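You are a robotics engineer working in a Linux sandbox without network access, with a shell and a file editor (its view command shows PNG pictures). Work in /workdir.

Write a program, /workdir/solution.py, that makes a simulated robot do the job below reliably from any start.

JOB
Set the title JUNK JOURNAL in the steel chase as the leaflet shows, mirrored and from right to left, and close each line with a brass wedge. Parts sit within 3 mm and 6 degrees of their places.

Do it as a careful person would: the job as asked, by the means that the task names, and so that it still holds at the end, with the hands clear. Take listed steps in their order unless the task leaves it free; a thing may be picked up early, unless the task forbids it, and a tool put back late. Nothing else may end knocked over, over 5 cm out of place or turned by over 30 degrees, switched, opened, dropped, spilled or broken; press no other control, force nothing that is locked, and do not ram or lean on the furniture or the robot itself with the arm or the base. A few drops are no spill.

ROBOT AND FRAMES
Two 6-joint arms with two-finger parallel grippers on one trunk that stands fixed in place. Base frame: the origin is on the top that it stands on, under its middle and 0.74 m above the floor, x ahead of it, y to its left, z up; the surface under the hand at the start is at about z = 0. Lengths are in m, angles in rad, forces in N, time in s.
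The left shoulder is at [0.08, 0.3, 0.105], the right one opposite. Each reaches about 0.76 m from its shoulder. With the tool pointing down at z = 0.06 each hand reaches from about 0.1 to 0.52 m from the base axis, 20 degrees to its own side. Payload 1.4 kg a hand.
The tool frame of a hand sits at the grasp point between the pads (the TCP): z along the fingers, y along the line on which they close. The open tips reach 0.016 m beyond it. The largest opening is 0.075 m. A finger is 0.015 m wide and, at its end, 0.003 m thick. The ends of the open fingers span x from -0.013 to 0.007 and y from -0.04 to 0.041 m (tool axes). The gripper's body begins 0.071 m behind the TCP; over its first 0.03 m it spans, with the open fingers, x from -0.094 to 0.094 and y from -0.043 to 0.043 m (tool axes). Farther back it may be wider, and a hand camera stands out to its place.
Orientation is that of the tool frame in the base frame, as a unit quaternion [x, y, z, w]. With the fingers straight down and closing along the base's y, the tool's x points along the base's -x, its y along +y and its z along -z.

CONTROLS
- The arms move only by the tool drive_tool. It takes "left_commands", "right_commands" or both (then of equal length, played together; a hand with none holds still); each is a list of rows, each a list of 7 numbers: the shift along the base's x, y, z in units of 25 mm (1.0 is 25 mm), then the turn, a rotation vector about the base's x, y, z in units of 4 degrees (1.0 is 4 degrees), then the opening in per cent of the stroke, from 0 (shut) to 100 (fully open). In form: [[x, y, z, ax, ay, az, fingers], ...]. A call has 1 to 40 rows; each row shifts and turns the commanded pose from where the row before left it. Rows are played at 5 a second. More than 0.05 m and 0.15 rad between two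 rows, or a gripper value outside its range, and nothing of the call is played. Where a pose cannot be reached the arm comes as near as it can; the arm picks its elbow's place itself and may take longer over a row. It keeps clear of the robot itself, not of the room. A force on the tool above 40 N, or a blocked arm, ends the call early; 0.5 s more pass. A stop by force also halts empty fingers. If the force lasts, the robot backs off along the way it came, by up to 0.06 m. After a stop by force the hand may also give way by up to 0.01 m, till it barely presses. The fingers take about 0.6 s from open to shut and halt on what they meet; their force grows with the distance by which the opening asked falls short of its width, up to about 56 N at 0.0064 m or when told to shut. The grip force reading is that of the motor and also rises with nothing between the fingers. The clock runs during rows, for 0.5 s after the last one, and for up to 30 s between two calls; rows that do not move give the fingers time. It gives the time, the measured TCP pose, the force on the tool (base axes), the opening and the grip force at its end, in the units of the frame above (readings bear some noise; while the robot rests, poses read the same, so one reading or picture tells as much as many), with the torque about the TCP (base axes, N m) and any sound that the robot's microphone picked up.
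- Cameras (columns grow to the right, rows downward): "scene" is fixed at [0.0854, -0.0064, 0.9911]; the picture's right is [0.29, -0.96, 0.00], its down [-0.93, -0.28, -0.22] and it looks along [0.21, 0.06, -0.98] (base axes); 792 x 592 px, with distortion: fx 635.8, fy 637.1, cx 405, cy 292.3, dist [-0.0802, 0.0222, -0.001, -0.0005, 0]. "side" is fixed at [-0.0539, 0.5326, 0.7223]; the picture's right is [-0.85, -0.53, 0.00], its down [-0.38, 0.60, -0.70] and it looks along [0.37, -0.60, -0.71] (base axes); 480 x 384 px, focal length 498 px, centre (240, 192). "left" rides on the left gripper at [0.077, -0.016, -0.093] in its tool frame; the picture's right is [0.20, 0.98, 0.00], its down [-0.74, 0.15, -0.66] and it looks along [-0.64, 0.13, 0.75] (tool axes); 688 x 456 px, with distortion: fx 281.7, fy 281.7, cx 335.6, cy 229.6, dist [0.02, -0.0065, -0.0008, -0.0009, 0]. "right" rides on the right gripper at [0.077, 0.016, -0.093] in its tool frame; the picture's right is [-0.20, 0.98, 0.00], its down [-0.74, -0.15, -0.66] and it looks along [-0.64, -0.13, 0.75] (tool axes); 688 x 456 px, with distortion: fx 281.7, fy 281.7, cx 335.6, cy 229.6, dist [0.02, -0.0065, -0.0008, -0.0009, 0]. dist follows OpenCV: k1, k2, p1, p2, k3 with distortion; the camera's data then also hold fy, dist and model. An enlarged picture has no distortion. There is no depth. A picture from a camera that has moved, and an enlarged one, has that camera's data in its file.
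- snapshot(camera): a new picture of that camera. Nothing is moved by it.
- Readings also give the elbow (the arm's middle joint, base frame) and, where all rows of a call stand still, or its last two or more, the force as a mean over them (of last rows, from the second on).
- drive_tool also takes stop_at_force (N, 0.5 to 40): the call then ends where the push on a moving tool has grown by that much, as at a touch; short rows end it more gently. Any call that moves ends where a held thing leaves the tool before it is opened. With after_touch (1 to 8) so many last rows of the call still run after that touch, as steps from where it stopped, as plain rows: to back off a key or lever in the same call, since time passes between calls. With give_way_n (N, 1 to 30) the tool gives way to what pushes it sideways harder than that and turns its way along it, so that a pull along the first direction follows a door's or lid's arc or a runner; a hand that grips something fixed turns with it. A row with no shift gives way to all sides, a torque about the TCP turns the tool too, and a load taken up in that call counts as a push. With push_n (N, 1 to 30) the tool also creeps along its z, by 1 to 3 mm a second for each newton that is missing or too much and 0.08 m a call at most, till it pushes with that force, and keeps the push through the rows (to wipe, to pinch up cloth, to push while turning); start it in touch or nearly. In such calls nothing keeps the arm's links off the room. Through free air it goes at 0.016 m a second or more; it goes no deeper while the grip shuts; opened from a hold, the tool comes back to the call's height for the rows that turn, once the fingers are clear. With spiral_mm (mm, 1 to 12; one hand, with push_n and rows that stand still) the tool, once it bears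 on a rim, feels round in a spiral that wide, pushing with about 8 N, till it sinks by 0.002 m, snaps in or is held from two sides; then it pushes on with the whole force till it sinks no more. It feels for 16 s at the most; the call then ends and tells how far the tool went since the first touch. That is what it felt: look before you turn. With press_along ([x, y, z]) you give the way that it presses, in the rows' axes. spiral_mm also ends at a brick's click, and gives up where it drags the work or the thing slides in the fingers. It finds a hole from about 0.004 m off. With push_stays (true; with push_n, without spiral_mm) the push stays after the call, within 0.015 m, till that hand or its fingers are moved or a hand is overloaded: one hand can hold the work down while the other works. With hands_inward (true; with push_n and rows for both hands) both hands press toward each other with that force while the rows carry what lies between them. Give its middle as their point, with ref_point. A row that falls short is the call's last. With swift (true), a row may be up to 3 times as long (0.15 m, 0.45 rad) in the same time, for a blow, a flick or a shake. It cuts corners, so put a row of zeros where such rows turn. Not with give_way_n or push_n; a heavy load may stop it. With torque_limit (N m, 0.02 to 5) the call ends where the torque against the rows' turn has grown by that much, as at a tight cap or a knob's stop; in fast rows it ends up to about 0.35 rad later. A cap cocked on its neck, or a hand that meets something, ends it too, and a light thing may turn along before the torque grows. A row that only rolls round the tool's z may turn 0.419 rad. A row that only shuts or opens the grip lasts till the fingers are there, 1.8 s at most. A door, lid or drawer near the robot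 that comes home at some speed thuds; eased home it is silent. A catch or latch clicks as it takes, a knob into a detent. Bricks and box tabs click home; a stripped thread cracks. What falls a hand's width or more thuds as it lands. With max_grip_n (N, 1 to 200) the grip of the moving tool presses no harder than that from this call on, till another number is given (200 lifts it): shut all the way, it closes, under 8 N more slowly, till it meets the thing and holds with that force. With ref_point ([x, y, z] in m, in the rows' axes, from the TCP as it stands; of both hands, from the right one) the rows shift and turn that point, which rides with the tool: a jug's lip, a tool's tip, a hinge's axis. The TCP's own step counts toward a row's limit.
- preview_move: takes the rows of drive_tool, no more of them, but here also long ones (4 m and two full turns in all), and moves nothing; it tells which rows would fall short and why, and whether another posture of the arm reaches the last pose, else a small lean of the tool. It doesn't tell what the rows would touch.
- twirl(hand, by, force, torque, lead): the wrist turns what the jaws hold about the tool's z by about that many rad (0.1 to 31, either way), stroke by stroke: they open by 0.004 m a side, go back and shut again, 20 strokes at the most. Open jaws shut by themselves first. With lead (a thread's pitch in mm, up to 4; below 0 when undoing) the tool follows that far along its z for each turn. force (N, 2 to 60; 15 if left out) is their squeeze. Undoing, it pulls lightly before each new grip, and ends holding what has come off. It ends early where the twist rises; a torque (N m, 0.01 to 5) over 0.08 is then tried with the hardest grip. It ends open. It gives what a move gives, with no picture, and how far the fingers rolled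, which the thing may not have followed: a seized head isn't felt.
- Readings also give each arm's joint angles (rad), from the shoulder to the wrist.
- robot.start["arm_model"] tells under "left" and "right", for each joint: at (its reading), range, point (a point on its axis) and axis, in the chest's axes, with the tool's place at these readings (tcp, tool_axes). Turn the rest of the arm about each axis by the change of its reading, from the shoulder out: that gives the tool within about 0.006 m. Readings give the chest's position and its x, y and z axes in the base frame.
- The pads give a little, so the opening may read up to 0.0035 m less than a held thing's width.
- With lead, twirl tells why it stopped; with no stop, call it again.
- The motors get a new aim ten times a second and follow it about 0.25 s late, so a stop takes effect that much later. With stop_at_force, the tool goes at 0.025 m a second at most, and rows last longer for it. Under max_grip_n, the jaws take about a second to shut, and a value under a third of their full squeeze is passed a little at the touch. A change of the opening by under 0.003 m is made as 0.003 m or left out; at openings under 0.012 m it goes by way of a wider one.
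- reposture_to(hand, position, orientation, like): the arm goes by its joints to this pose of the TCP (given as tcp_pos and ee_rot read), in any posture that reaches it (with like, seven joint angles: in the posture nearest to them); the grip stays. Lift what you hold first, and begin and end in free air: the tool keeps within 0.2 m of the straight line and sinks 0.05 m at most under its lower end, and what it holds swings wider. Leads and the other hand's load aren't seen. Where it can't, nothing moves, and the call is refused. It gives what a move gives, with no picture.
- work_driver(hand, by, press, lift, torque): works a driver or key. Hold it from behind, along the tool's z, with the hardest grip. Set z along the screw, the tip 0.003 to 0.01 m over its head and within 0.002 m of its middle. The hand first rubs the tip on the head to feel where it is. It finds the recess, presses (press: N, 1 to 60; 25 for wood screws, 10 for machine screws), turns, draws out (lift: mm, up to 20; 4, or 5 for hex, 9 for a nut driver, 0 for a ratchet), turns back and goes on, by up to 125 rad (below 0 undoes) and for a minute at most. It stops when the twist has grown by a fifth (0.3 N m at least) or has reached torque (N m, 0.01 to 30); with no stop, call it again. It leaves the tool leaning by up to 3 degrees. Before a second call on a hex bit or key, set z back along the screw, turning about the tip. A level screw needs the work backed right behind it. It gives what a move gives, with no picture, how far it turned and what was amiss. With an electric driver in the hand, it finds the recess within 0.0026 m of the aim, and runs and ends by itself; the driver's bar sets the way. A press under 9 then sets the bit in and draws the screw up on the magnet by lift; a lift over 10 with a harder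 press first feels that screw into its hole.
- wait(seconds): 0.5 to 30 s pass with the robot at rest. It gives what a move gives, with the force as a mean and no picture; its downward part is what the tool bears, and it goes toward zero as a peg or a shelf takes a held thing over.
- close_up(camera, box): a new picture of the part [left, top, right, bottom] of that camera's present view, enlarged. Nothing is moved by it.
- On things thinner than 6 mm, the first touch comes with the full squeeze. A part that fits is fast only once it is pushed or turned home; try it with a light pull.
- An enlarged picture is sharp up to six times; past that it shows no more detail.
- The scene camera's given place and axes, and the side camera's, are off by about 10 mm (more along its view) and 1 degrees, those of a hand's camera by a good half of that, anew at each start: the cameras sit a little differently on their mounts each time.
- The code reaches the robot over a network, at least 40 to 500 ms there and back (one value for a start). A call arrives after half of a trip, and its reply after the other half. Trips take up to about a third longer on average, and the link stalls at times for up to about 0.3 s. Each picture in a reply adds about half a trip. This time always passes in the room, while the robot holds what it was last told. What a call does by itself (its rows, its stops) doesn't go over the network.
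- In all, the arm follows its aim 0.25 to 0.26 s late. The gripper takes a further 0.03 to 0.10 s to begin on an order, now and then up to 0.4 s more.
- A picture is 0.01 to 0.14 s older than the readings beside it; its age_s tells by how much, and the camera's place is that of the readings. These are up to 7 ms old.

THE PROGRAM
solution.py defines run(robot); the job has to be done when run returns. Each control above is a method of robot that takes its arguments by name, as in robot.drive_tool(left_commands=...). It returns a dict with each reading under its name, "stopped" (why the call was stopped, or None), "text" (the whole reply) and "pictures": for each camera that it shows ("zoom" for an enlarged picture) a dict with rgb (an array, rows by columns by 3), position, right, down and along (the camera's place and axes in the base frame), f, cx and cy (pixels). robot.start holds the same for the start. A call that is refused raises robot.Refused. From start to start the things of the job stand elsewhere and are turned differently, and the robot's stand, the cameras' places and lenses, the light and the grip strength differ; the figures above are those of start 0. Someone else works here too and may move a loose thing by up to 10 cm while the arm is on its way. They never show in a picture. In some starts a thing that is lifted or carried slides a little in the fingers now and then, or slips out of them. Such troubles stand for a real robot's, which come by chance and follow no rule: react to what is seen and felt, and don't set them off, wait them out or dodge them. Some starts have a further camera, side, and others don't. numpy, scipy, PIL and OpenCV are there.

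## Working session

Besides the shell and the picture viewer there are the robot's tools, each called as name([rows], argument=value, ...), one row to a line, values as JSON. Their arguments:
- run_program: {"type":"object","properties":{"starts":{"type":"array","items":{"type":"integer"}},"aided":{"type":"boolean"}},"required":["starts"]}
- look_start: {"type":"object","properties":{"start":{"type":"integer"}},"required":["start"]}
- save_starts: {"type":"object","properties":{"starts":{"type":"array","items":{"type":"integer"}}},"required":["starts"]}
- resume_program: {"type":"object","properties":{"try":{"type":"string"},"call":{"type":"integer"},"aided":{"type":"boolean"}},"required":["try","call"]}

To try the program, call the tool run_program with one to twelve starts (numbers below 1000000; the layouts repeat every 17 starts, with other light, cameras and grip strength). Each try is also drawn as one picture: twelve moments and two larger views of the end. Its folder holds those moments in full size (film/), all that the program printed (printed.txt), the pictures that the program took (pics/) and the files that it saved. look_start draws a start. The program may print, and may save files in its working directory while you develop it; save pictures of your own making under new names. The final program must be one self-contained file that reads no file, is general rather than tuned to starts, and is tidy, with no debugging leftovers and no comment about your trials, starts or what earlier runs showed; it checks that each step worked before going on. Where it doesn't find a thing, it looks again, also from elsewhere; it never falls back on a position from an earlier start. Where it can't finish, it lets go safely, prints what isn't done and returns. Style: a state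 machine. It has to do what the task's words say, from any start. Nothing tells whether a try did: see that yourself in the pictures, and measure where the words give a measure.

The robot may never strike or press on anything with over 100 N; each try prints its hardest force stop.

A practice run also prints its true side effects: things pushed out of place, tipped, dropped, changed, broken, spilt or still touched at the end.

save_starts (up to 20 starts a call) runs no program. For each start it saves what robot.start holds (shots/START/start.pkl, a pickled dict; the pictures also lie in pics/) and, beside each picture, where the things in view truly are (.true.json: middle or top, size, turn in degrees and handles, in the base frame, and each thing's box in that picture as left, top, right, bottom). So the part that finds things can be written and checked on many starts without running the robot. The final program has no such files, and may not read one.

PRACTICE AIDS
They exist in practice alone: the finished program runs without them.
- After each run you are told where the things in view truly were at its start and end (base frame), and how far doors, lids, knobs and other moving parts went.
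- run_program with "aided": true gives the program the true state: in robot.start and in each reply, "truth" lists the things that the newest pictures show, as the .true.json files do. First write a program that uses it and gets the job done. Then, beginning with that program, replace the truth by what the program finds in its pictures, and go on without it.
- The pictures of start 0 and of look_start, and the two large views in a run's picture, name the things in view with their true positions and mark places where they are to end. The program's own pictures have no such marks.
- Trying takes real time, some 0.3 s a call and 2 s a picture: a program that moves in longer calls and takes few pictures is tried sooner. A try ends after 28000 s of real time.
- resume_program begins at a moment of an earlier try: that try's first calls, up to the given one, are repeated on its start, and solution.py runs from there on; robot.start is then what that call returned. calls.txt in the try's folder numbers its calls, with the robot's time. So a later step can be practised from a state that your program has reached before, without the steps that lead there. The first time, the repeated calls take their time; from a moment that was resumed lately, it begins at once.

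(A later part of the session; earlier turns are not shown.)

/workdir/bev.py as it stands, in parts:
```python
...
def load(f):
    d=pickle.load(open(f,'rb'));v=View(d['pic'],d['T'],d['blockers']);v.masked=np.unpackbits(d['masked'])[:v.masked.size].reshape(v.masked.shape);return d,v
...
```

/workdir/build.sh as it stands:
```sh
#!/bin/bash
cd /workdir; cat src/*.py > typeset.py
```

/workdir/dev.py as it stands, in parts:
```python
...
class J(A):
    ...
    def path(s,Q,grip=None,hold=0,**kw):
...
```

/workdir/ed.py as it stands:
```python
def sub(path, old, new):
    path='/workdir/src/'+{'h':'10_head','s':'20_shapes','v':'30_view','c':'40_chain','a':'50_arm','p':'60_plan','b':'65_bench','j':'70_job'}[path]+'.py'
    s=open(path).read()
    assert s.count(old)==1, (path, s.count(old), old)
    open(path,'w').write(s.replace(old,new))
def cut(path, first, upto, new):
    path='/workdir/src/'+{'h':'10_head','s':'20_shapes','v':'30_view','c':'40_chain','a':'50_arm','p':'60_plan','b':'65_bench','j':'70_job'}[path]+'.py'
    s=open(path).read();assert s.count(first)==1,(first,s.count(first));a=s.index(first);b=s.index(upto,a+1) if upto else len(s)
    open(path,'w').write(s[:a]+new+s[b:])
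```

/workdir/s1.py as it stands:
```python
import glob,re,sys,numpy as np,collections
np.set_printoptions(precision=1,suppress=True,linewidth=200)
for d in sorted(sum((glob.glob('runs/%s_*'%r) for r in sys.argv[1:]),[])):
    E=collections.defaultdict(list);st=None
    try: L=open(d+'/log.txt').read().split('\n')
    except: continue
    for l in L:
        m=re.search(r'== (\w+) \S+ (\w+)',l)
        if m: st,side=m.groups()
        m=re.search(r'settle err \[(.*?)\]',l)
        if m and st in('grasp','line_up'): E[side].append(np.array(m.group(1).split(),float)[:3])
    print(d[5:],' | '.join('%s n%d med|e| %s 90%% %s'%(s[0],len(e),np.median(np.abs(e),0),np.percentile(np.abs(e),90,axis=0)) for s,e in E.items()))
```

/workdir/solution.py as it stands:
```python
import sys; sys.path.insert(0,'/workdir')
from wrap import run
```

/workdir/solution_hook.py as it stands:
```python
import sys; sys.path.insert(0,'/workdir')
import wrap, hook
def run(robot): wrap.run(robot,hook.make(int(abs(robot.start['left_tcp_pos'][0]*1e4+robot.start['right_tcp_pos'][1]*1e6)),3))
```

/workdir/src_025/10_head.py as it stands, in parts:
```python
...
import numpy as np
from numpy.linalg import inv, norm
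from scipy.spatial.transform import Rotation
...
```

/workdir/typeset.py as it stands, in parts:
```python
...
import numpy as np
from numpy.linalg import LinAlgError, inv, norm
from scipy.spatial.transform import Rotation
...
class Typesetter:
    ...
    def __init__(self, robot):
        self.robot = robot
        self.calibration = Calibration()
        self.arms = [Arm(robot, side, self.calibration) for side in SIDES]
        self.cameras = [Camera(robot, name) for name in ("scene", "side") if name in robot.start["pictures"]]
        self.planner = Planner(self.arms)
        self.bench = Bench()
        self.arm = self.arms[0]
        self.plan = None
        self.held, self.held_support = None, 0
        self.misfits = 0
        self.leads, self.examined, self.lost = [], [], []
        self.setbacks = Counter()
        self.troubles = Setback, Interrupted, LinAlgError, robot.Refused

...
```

```bash
cd /workdir; python - <<'E'
import json
t=json.load(open('shots/0/pics/000_scene.true.json')) if __import__('os').path.exists('shots/0/pics/000_scene.true.json') else None
print(json.dumps(t)[:2500])
E
```

```text
{"time_s": 0.0, "things": [{"name": "type chase", "centre": [0.361, 0.056, 0.008], "size": [0.21, 0.125, 0.016], "yaw": 1.0, "tilt": 0, "foot_top_z": [0.0, 0.016], "box": [361, 178, 473, 321]}, {"name": "letter j block", "centre": [0.373, -0.313, 0.012], "size": [0.016, 0.025, 0.023], "yaw": -57.0, "tilt": 0, "foot_top_z": [0.0, 0.023], "box": [632, 298, 651, 318]}, {"name": "letter u block", "centre": [0.355, 0.183, 0.012], "size": [0.02, 0.025, 0.023], "yaw": -147.0, "tilt": 0, "foot_top_z": [0.0, 0.023], "box": [332, 219, 351, 238]}, {"name": "letter n block", "centre": [0.397, -0.059, 0.012], "size": [0.022, 0.025, 0.023], "yaw": -43.0, "tilt": 0, "foot_top_z":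 [0.0, 0.023], "box": [483, 237, 504, 260]}, {"name": "letter k block", "centre": [0.31, 0.289, 0.012], "size": [0.021, 0.025, 0.023], "yaw": -47.0, "tilt": 0, "foot_top_z": [0.0, 0.023], "box": [262, 225, 281, 247]}, {"name": "brass wedge", "centre": [0.179, -0.142, 0.011], "size": [0.014, 0.025, 0.022], "yaw": 94.0, "tilt": 0, "foot_top_z": [0.0, 0.022], "box": [501, 385, 514, 404]}, {"name": "letter j block", "centre": [0.21, 0.116, 0.012], "size": [0.016, 0.025, 0.023], "yaw": 79.0, "tilt": 0, "foot_top_z": [0.0, 0.023], "box": [344, 315, 362, 337]}, {"name": "letter o block", "centre": [0.373, -0.217, 0.012], "size": [0.023, 0.025, 0.023], "yaw": 9.0, "tilt": 0, "foot_top_z": [0.0, 0.023], "box": [574, 281, 595, 300]}, {"name": "letter u block", "centre": [0.203, -0.023, 0.012], "size": [0.02, 0.025, 0.023], "yaw": 81.0, "tilt": 0, "foot_top_z": [0.0, 0.023], "box": [427, 346, 447, 368]}, {"name": "letter r block", "centre": [0.261, 0.28, 0.012], "size": [0.018, 0.025, 0.023], "yaw": 139.0, "tilt": 0, "foot_top_z": [0.0, 0.023], "box": [256, 255, 276, 277]}, {"name": "letter n block", "centre": [0.503, 0.004, 0.012], "size": [0.022, 0.025, 0.023], "yaw": 144.0, "tilt": 0, "foot_top_z": [0.0, 0.023], "box": [463, 166, 484, 190]}, {"name": "letter a block", "centre": [0.455, -0.064, 0.012], "size": [0.024, 0.025, 0.023], "yaw": 63.0, "tilt": 0, "foot_top_z": [0.0, 0.023], "box": [494, 204, 517, 229]}, {"name": "letter l block", "centre": [0.488, -0.143, 0.012], "size": [0.017, 0.025, 0.023], "yaw": 89.0, "tilt": 0, "foot_top_z": [0.0, 0.023], "box": [549, 201, 566, 222]}, {"name": "brass wedge", "centre": [0.269, -0.196, 0.011], "size": [0.014, 0.025, 0.022], "yaw": -58.0, "tilt": 0, "foot_top_z": [0.0, 0.022], "box": [548, 339, 564, 358]}, {"name": "purple ticket pack",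 "centre": [0.257, 0.34
```

```bash
cd /workdir && for s in 163 165; do echo == $s; grep -nE "PRINT|INSPECTED" runs/033_start$s/log.txt | cut -c1-330; done; grep -B14 "PRINT line_up" runs/033_start165/log.txt | cut -c1-170
```

```text
== 163
433: 584.3 PRINT inspect: a part doesn't sit in its place
673: 855.2 PRINT inspect: a part doesn't sit in its place
929:1117.5 INSPECTED J[ 0.5 -0.5  0.2] U[ 0.6 -0.8 -0.4] N[ 0.9 -0.9 -0. ] K[ 1.2 -0.4 -0.1] W[ 1.5 -0.9  0.1] J[ 0.6 -0.4 -0.6] O[ 0.9 -0.2  0.1] U[ 0.9 -0.1 -0.1] R[ 1.2 -0.5 -0.5] N[ 1.3 -0.1 -0.2] A[ 0.6  0.1 -0.2] L[ 0.6 -0.5 -0.4] W[-0.5  0.2 -0.4]
932:1126.6 PRINT Both lines are set and wedged.
== 165
136: 210.4 PRINT carry: stopped in row 7 (left hand): the held thing left the tool; the commanded pose is now the measured one
161: 230.6 INSPECTED J[0.3 0.4 0.2]
419: 599.0 PRINT line_up: the part doesn't come in line with the slot
447: 627.1 PRINT lower: the part doesn't enter the slot
590: 792.6 PRINT lower: the part doesn't enter the slot
787:1091.9 PRINT set_down: stopped in row 5 (left hand): the held thing left the tool; the commanded pose is now the measured one
837:1114.8 INSPECTED J[ 0.4  0.1 -0. ] U[ 0.7 -0.1 -0.3] N[0.9 0.4 0.1] K[ 0.7  0.2 -0.1] W[-0.6 -0.3 -0.2] J[0.6 0.4 0.5] O[0.8 0.5 0.1]
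1194:1659.6 PRINT line_up: the part doesn't come in line with the slot
1218:1683.0 PRINT lower: the part doesn't enter the slot
1321:1748.5 INSPECTED J[ 0.5  0.1 -0. ] U[ 0.8 -0.1  0. ] N[1.  0.5 0. ] K[ 0.8  0.3 -0.1] W[-0.7  0.3 -0. ] J[0.7 0.4 0.7] O[ 1.   0.4 -0.4] U[1.2 0.3 0.1] R[1.5 0.3 0.3] N[ 1.7  0.4 -0.1] A[ 2.   0.1 -0. ] L[2.1 0.4 0.1] W[2.  0.5 0.2]
1324:1762.5 PRINT Both lines are set and wedged.
 587.2    pic 226 line_up C 0.86/0.38 U 0.82/0.73 call 397
 587.2 seating [-5.6 31.  21.2  0.2  0.   0.2] aim [-4.4 29.9 19.5]
 591.1    settle err [-0.4 -0.6 -4.1 -0.2 -0.1 -0. ] F [-0.1  0.4 -0.3]
 591.1 held [-0.5  0.3 -2.7 -0.1  0.2  0.1] kept 0.68/0.56 TRUE  n  [0.381, 0.071, 0.026] yaw -77.0 tilt 1
 591.1    pic 227 line_up C 0.84/0.39 U 0.77/0.63 call 399
 591.1 seating [-3.8 29.5 14.8 -0.2  0.1 -0. ] aim [-4.4 29.9 19.5]
 595.0    settle err [ 2.2  1.   4.7  0.5 -0.3 -0.1] F [-0.1 -0.6 -0.5]
 595.0 held [-0.5  0.3 -2.7 -0.1  0.2  0.1] kept 0.75/0.59 TRUE  n  [0.384, 0.073, 0.036] yaw -77.0 tilt 1
 595.0    pic 228 line_up C 0.86/0.38 U 0.86/0.74 call 401
 595.0 seating [-5.1 32.9 24.5  0.5  0.2 -0. ] aim [-4.4 29.9 19.5]
 599.0    settle err [ 3.2  1.1  3.2  0.4 -0.3 -0.1] F [-1.7 -0.5 -0.9]
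 599.0 held [-0.5  0.3 -2.7 -0.1  0.2  0.1] kept 0.71/0.58 TRUE  n  [0.384, 0.073, 0.034] yaw -77.0 tilt 1
 599.0    pic 229 line_up C 0.91/0.35 J 0.78/0.72 call 403
 599.0 seating [-5.3 33.  22.8  0.5  0.2  0. ] aim [-4.4 29.9 19.5]
 599.0 PRINT line_up: the part doesn't come in line with the slot
--
1648.0    pic 412 line_up hW 0.98/0.38 A 0.79/0.68 call 982
1648.0 seating [-71.6 -30.2  24.    0.    0.    0. ] aim [-71.  -30.5  19.5]
1652.1    settle err [ 0.1 -1.2 -2.7 -0.4 -0.   0. ] F [ 0.5  1.1 -1.3]
1652.1 held [-1.1  0.2  1.7 -0.   1.6  0. ] kept 1.00/0.33 TRUE wed [0.306, 0.122, 0.028] yaw -77.0 tilt 2
1652.1    pic 413 line_up hW 1.00/0.33 A 0.87/0.70 call 984
1652.1 seating [-70.6 -32.9  17.1  -0.4  -0.1   0.3] aim [-71.  -30.5  19.5]
1656.0    settle err [-1.5 -0.6 -0.4 -0.2 -0.   0.1] F [-0.4  0.5 -0.9]
1656.0 held [-1.1  0.2  1.7 -0.   1.6  0. ] kept 0.96/0.37 TRUE wed [0.306, 0.122, 0.03] yaw -77.0 tilt 2
1656.0    pic 414 line_up hW 0.96/0.37 A 0.80/0.69 call 986
1656.0 seating [-70.  -31.6  18.6  -0.3   0.1  -0. ] aim [-71.  -30.5  19.5]
1659.6    settle err [ 0.8  1.   2.3  0.4 -0.1 -0.1] F [ 0.8  2.2 -0.1]
1659.6 held [-1.1  0.2  1.7 -0.   1.6  0. ] kept 1.00/0.31 TRUE wed [0.308, 0.123, 0.032] yaw -77.0 tilt 2
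1659.6    pic 415 line_up hW 1.00/0.31 A 0.80/0.68 call 988
1659.6 seating [-71.8 -28.8  21.2   0.4   0.1  -0.1] aim [-71.  -30.5  19.5]
1659.6 PRINT line_up: the part doesn't come in line with the slot
```

```bash
cd /workdir && sed -n 390,470p runs/033_start165/log.txt | grep -v "pic \|held" | cut -c1-150; sed -n 1165,1230p runs/033_start165/log.txt | grep -v "pic \|held" | cut -c1-150; python s1.py 033
```

```text
 572.0 chase True [352.2  59.6   0.2   0.5   0.2 -77.2] ekf [353.5  59.6 -77.3] off [-17.7   6.   -2.3  22.2  -9.1 -60.1]
 572.0 == line_up 2 right cpu 179 call 391
 579.5    settle err [ 1.4  0.7 -1.5  0.2 -0.5 -0.2] F [1.1 0.8 1.1]
 579.5 seating [-6.  30.4 17.1  0.4  0.5  0.1] aim [-4.4 29.9 19.5]
 583.6    settle err [ 1.2  0.6  0.7  0.1 -0.2 -0.1] F [-0.6 -0.5 -1. ]
 583.6 seating [-5.4 30.8 20.7  0.3  0.2  0.2] aim [-4.4 29.9 19.5]
 587.2    settle err [ 1.1  0.7  1.5  0.1 -0.3 -0.1] F [-1.  -1.5 -1. ]
 587.2 seating [-5.6 31.  21.2  0.2  0.   0.2] aim [-4.4 29.9 19.5]
 591.1    settle err [-0.4 -0.6 -4.1 -0.2 -0.1 -0. ] F [-0.1  0.4 -0.3]
 591.1 seating [-3.8 29.5 14.8 -0.2  0.1 -0. ] aim [-4.4 29.9 19.5]
 595.0    settle err [ 2.2  1.   4.7  0.5 -0.3 -0.1] F [-0.1 -0.6 -0.5]
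 595.0 seating [-5.1 32.9 24.5  0.5  0.2 -0. ] aim [-4.4 29.9 19.5]
 599.0    settle err [ 3.2  1.1  3.2  0.4 -0.3 -0.1] F [-1.7 -0.5 -0.9]
 599.0 seating [-5.3 33.  22.8  0.5  0.2  0. ] aim [-4.4 29.9 19.5]
 599.0 PRINT line_up: the part doesn't come in line with the slot
 599.0 == recover 2 right cpu 180 call 403
 600.7    grip 24.6 force 52.3
 600.7 == carry 2 right cpu 180 call 404
 602.3    move err [ 1.1  1.2  3.1  0.4 -0.2 -0.3] F [-3.  -2.5 -1.5]
 606.6    settle err [-0.2  0.9 -3.7 -0.1  0.1 -0.1] F [ 0.5  1.4 -0.7]
 606.6 chase True [353.2  59.    0.4   0.5   0.1 -77.4] ekf [353.2  59.3 -77.3] off [-17.1   6.5  -1.9  22.7  -8.2 -59.6]
 606.6 == line_up 2 right cpu 181 call 411
 613.9    settle err [ 1.1  0.5  3.5  0.4 -0.2  0.2] F [-2.6 -2.6 -1.5]
 613.9 seating [-6.  31.1 23.5  0.7  0.1 -0.2] aim [-4.4 29.9 19.5]
 617.8    settle err [-0.4 -0.   2.6  0.2  0.  -0.3] F [-2.3 -1.7 -0.6]
 617.8 seating [-4.7 29.2 21.6  0.4 -0.1  0.1] aim [-4.4 29.9 19.5]
 621.6    settle err [ 0.4 -0.2  1.1  0.   0.1 -0.2] F [-1.8 -2.2 -1. ]
 621.6 seating [-4.8 30.4 21.   0.1 -0.1  0.1] aim [-4.4 29.9 19.5]
 621.6 == lower 2 right cpu 181 call 417
 627.1    settle err [ 1.1  4.4  8.9  1.  -1.2 -0.4] F [-1.  -1.3  0.5]
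 627.1 seating [-2.5 32.2 16.2  1.   1.3  0.1] aim [ 1.6 29.9  7. ]
 627.1 PRINT lower: the part doesn't enter the slot
 627.1 == recover 2 right cpu 181 call 419
 628.8    grip 24.6 force 52.6
 628.8 == carry 2 right cpu 181 call 420
 630.4    move err [ 0.7  1.1  1.5  0.4 -0.5 -0.2] F [-1.9 -2.3 -1.7]
 634.8    settle err [ 0.   1.2 -3.2 -0.2  0.   0. ] F [ 0.2 -0.1 -0.2]
 634.8 chase True [353.2  58.3   0.2   0.3   0.  -77.4] ekf [353.1  59.  -77.4] off [-16.6   6.6  -1.5  22.7  -8.  -59.4]
 634.8 == line_up 2 right cpu 182 call 427
 642.1    settle err [ 1.7 -0.2  2.   0.4 -0.3  0.3] F [1.2 1.  0.7]
 642.1 seating [-4.3 31.2 21.   0.6  0.  -0.6] aim [-4.4 29.9 19.5]
 646.0    settle err [-0.1  0.1  3.4  0.4 -0.1 -0.3] F [-2.2 -1.6  0.1]
 646.0 seating [-4.8 30.1 23.4  0.4  0.1  0.2] aim [-4.4 29.9 19.5]
 650.0    settle err [ 0.6 -1.2  2.2  0.1 -0.  -0.1] F [-1.9 -1.2 -0.3]
 650.0 seating [-3.5 30.3 21.9  0.2 -0.   0.2] aim [-4.4 29.9 19.5]
 650.0 == lower 2 right cpu 182 call 433
1632.5 chase True [353.1  59.9  -0.1   0.5   0.3 -77.3] ekf [353.3  59.1 -77.3] off [-16.5  10.   -6.4  27.   -4.3 -58.7]
1632.5 == line_up 12 right cpu 297 call 976
1640.3    settle err [ 0.9 -0.9 -2.8 -0.2  0.3  0.1] F [ 0.7  1.3 -0.9]
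1640.3 seating [-70.8 -31.4  15.9   0.   -0.2   0.2] aim [-71.  -30.5  19.5]
1644.3    settle err [ 0.3 -0.5 -1.8 -0.1  0.1  0.1] F [ 0.2  0.  -1.7]
1644.3 seating [-71.1 -29.8  17.4   0.1  -0.   -0.1] aim [-71.  -30.5  19.5]
1648.0    settle err [-0.7  1.   4.5 -0.1  0.  -0.1] F [-1.8 -1.6 -0.5]
1648.0 seating [-71.6 -30.2  24.    0.    0.    0. ] aim [-71.  -30.5  19.5]
1652.1    settle err [ 0.1 -1.2 -2.7 -0.4 -0.   0. ] F [ 0.5  1.1 -1.3]
1652.1 seating [-70.6 -32.9  17.1  -0.4  -0.1   0.3] aim [-71.  -30.5  19.5]
1656.0    settle err [-1.5 -0.6 -0.4 -0.2 -0.   0.1] F [-0.4  0.5 -0.9]
1656.0 seating [-70.  -31.6  18.6  -0.3   0.1  -0. ] aim [-71.  -30.5  19.5]
1659.6    settle err [ 0.8  1.   2.3  0.4 -0.1 -0.1] F [ 0.8  2.2 -0.1]
1659.6 seating [-71.8 -28.8  21.2   0.4   0.1  -0.1] aim [-71.  -30.5  19.5]
1659.6 PRINT line_up: the part doesn't come in line with the slot
1659.6 == recover 12 right cpu 298 call 988
1661.2    grip 24.6 force 52.0
1661.2 == carry 12 right cpu 298 call 989
1662.7    move err [-1.1  0.6  1.  -0.1  0.1 -0.2] F [-2.3 -3.3 -1.8]
1666.9    settle err [ 1.3 -1.   0.2  0.1  0.3  0.2] F [1.6 3.  0.3]
1666.9 chase True [354.7  58.6  -0.1   0.4   0.5 -77.5] ekf [353.5  58.9 -77.4] off [-15.   10.9  -6.4  27.7  -3.6 -58.4]
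1666.9 == line_up 12 right cpu 298 call 996
1674.4    settle err [-2.4 -0.4 -0.7 -0.2  0.1 -0.1] F [-1.1 -0.9 -0.4]
1674.4 seating [-70.6 -32.3  18.7  -0.    0.    0.1] aim [-71.  -30.5  19.5]
1678.3    settle err [ 0.2 -0.4  0.5  0.1 -0.  -0.1] F [-0.5 -0.8 -1.2]
1678.3 seating [-70.3 -30.   19.6   0.2   0.1   0.1] aim [-71.  -30.5  19.5]
1678.3 == lower 12 right cpu 299 call 1000
1683.0    settle err [ 1.9  1.5  8.2  0.8 -0.9 -0. ] F [0.5 0.4 1. ]
1683.0 seating [-74.3 -27.6  15.6   0.8   1.   -0.3] aim [-71.8 -30.5   7. ]
1683.0 PRINT lower: the part doesn't enter the slot
1683.0 == recover 12 right cpu 299 call 1002
1684.6    grip 24.6 force 52.2
1684.6 == carry 12 right cpu 299 call 1003
1686.2    move err [ 1.5  1.8  3.2  0.4 -0.5 -0.3] F [-1.  -1.4 -0.9]
1690.5    settle err [ 0.4 -0.2 -4.3 -0.1  0.1  0.3] F [-0.4 -0.6 -1.3]
1690.5 chase True [353.3  59.2  -0.2   0.3   0.5 -77.3] ekf [353.5  58.8 -77.3] off [-14.7  11.5  -6.5  28.2  -2.8 -58.5]
1690.5 == line_up 12 right cpu 299 call 1010
1697.8    settle err [-0.9  0.6  3.   0.  -0.  -0.2] F [ 0.1  1.2 -0.6]
033_start162 r n47 med|e| [0.5 0.4 0.7] 90% [1.2 0.9 1.8]
033_start163 r n30 med|e| [0.4 0.4 0.9] 90% [1.2 1.3 3.3] | l n19 med|e| [0.3 0.3 0.7] 90% [1.2 0.7 1.4]
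033_start164 r n43 med|e| [0.4 0.4 0.7] 90% [1.1 0.9 1.6]
033_start165 l n31 med|e| [0.6 0.4 0.9] 90% [1.2 1.4 1.7] | r n43 med|e| [0.4 0.6 1.6] 90% [1.6 1.2 3.5]
033_start166 l n27 med|e| [0.7 0.5 1. ] 90% [1.7 1.2 1.9] | r n22 med|e| [0.6 0.5 0.9] 90% [1.4 1.3 1.5]
033_start167 r n45 med|e| [0.7 0.4 0.5] 90% [1.3 1.  1.4]
033_start168 r n25 med|e| [0.5 0.4 0.8] 90% [1.1 0.9 1.4] | l n22 med|e| [0.6 0.6 0.8] 90% [1.2 1.3 1.9]
033_start169 r n38 med|e| [0.6 0.4 0.7] 90% [1.4 1.2 2.5] | l n15 med|e| [0.4 0.6 1.1] 90% [1.2 2.2 1.4]
033_start170 r n25 med|e| [0.5 0.5 1.2] 90% [1.1 1.6 2.4] | l n18 med|e| [0.6 0.4 0.6] 90% [1.  1.1 1.5]
033_start171 l n24 med|e| [0.6 0.4 0.6] 90% [0.9 0.9 1.3] | r n22 med|e| [0.6 0.7 0.9] 90% [1.1 1.6 2.4]
033_start172 r n37 med|e| [0.5 0.4 0.4] 90% [1.2 1.2 1.2]
033_start173 l n9 med|e| [0.3 0.3 1.5] 90% [1. 1. 2.] | r n35 med|e| [0.3 0.4 0.6] 90% [0.8 1.  1.3]
```

```bash
cd /workdir && sed -n 375,436p runs/033_start163/log.txt | grep -E "seating|==|seat J|PRINT|grip" | cut -c1-150; sed -n 600,675p runs/033_start163/log.txt | grep -E "seating|==|seat [RN]|PRINT|grip" | cut -c1-150
```

```text
 540.7 seating [ 46.9 -31.1  19.3  -0.1   0.   -0. ] aim [ 46.5 -30.6  19.5]
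 540.7 == lower 6 right cpu 67 call 312
 546.0 seating [ 49.1 -30.7   8.6   0.3   0.5   0.4] aim [ 52.5 -30.6   7. ]
 546.0 == release 6 right cpu 67 call 314
 547.9    grip 33.4 force 0.0
 549.7    seat J [ 1.3 -0.2 -0.2] 0.79/0.78
 549.7    seat J [1.4 0.1 0.1] 0.89/0.85
 549.7 == inspect 7 right cpu 68 call 317
 567.6    grip 75.0 force 0.0
 567.6    seat J [0.6 0.4 0. ] 0.95/0.74
 567.6    seat J [0.8 0.4 0.3] 0.97/0.30
 572.9    seat J [ 0.6 -1.1 -0.2] 0.92/0.65
 572.9    seat J [ 0.7 -0.6 -0.2] 0.96/0.73
 578.7    seat J [-0.6 -0.   0.6] 0.90/0.49
 578.7    seat J [-0.3  0.2  1.1] 0.86/0.59
 584.3    seat J [ 0.5 -0.8  0.1] 0.93/0.73
 584.3    seat J [ 0.6 -0.3 -0.5] 0.90/0.73
 584.3 PRINT inspect: a part doesn't sit in its place
 584.3 == choose 6 left cpu 70 call 338
 819.5 seating [-14.3 -30.9  19.   -0.1   0.2  -0.1] aim [-14.9 -30.5  19.5]
 819.5 == lower 9 left cpu 85 call 460
 825.2 seating [-11.5 -29.9   7.3   0.    0.1   0.4] aim [ -8.9 -30.5   7. ]
 825.2 == release 9 left cpu 85 call 462
 827.4    grip 33.4 force 0.0
 829.3    seat N None 0.58/0.62
 829.3    seat R [-0.5 -0.6  1.2] 0.61/0.68
 829.3    seat N [-4.5 -0.1  0.5] 0.74/1.00
 829.3 == inspect 10 left cpu 86 call 465
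 838.0    grip 74.8 force 0.0
 838.0    seat N [ 1.  -1.3 -0.2] 0.80/0.78
 838.0    seat R [ 1.2 -0.8 -0.6] 0.84/0.81
 838.0    seat N [-4.1 -0.3  0.3] 0.95/0.89
 843.8    seat N [ 0.1 -0.5  0.1] 0.78/0.63
 843.8    seat R [ 0.4 -0.2 -0.4] 0.86/0.68
 843.8    seat N [-4.9  0.3  0.2] 0.78/1.00
 849.6    seat N [ 1.2 -1.7  0.1] 0.72/0.83
 849.6    seat R [ 1.3 -1.1 -0.4] 0.90/0.81
 849.6    seat N [-4.  -0.7  0.4] 0.95/0.90
 855.2    seat N [ 1.  0. -0.] 0.84/0.79
 855.2    seat R [ 1.2  0.1 -0.1] 0.78/0.81
 855.2    seat N [-4.2  0.6  0.3] 0.90/0.89
 855.2 PRINT inspect: a part doesn't sit in its place
 855.2 == choose 9 left cpu 89 call 484
```

```bash
cd /workdir && python - <<'E'
from ed import *
sub('j','Setback, Interrupted, LinAlgError, robot.Refused','Setback, Interrupted, ValueError, cv2.error, robot.Refused')
sub('h','from numpy.linalg import LinAlgError, inv, norm','from numpy.linalg import inv, norm')
E
./build.sh && python lint.py; grep -n LinAlg typeset.py; cp solution_hook.py solution.py
```

```text
unused arg outline eye
undefined set()
```

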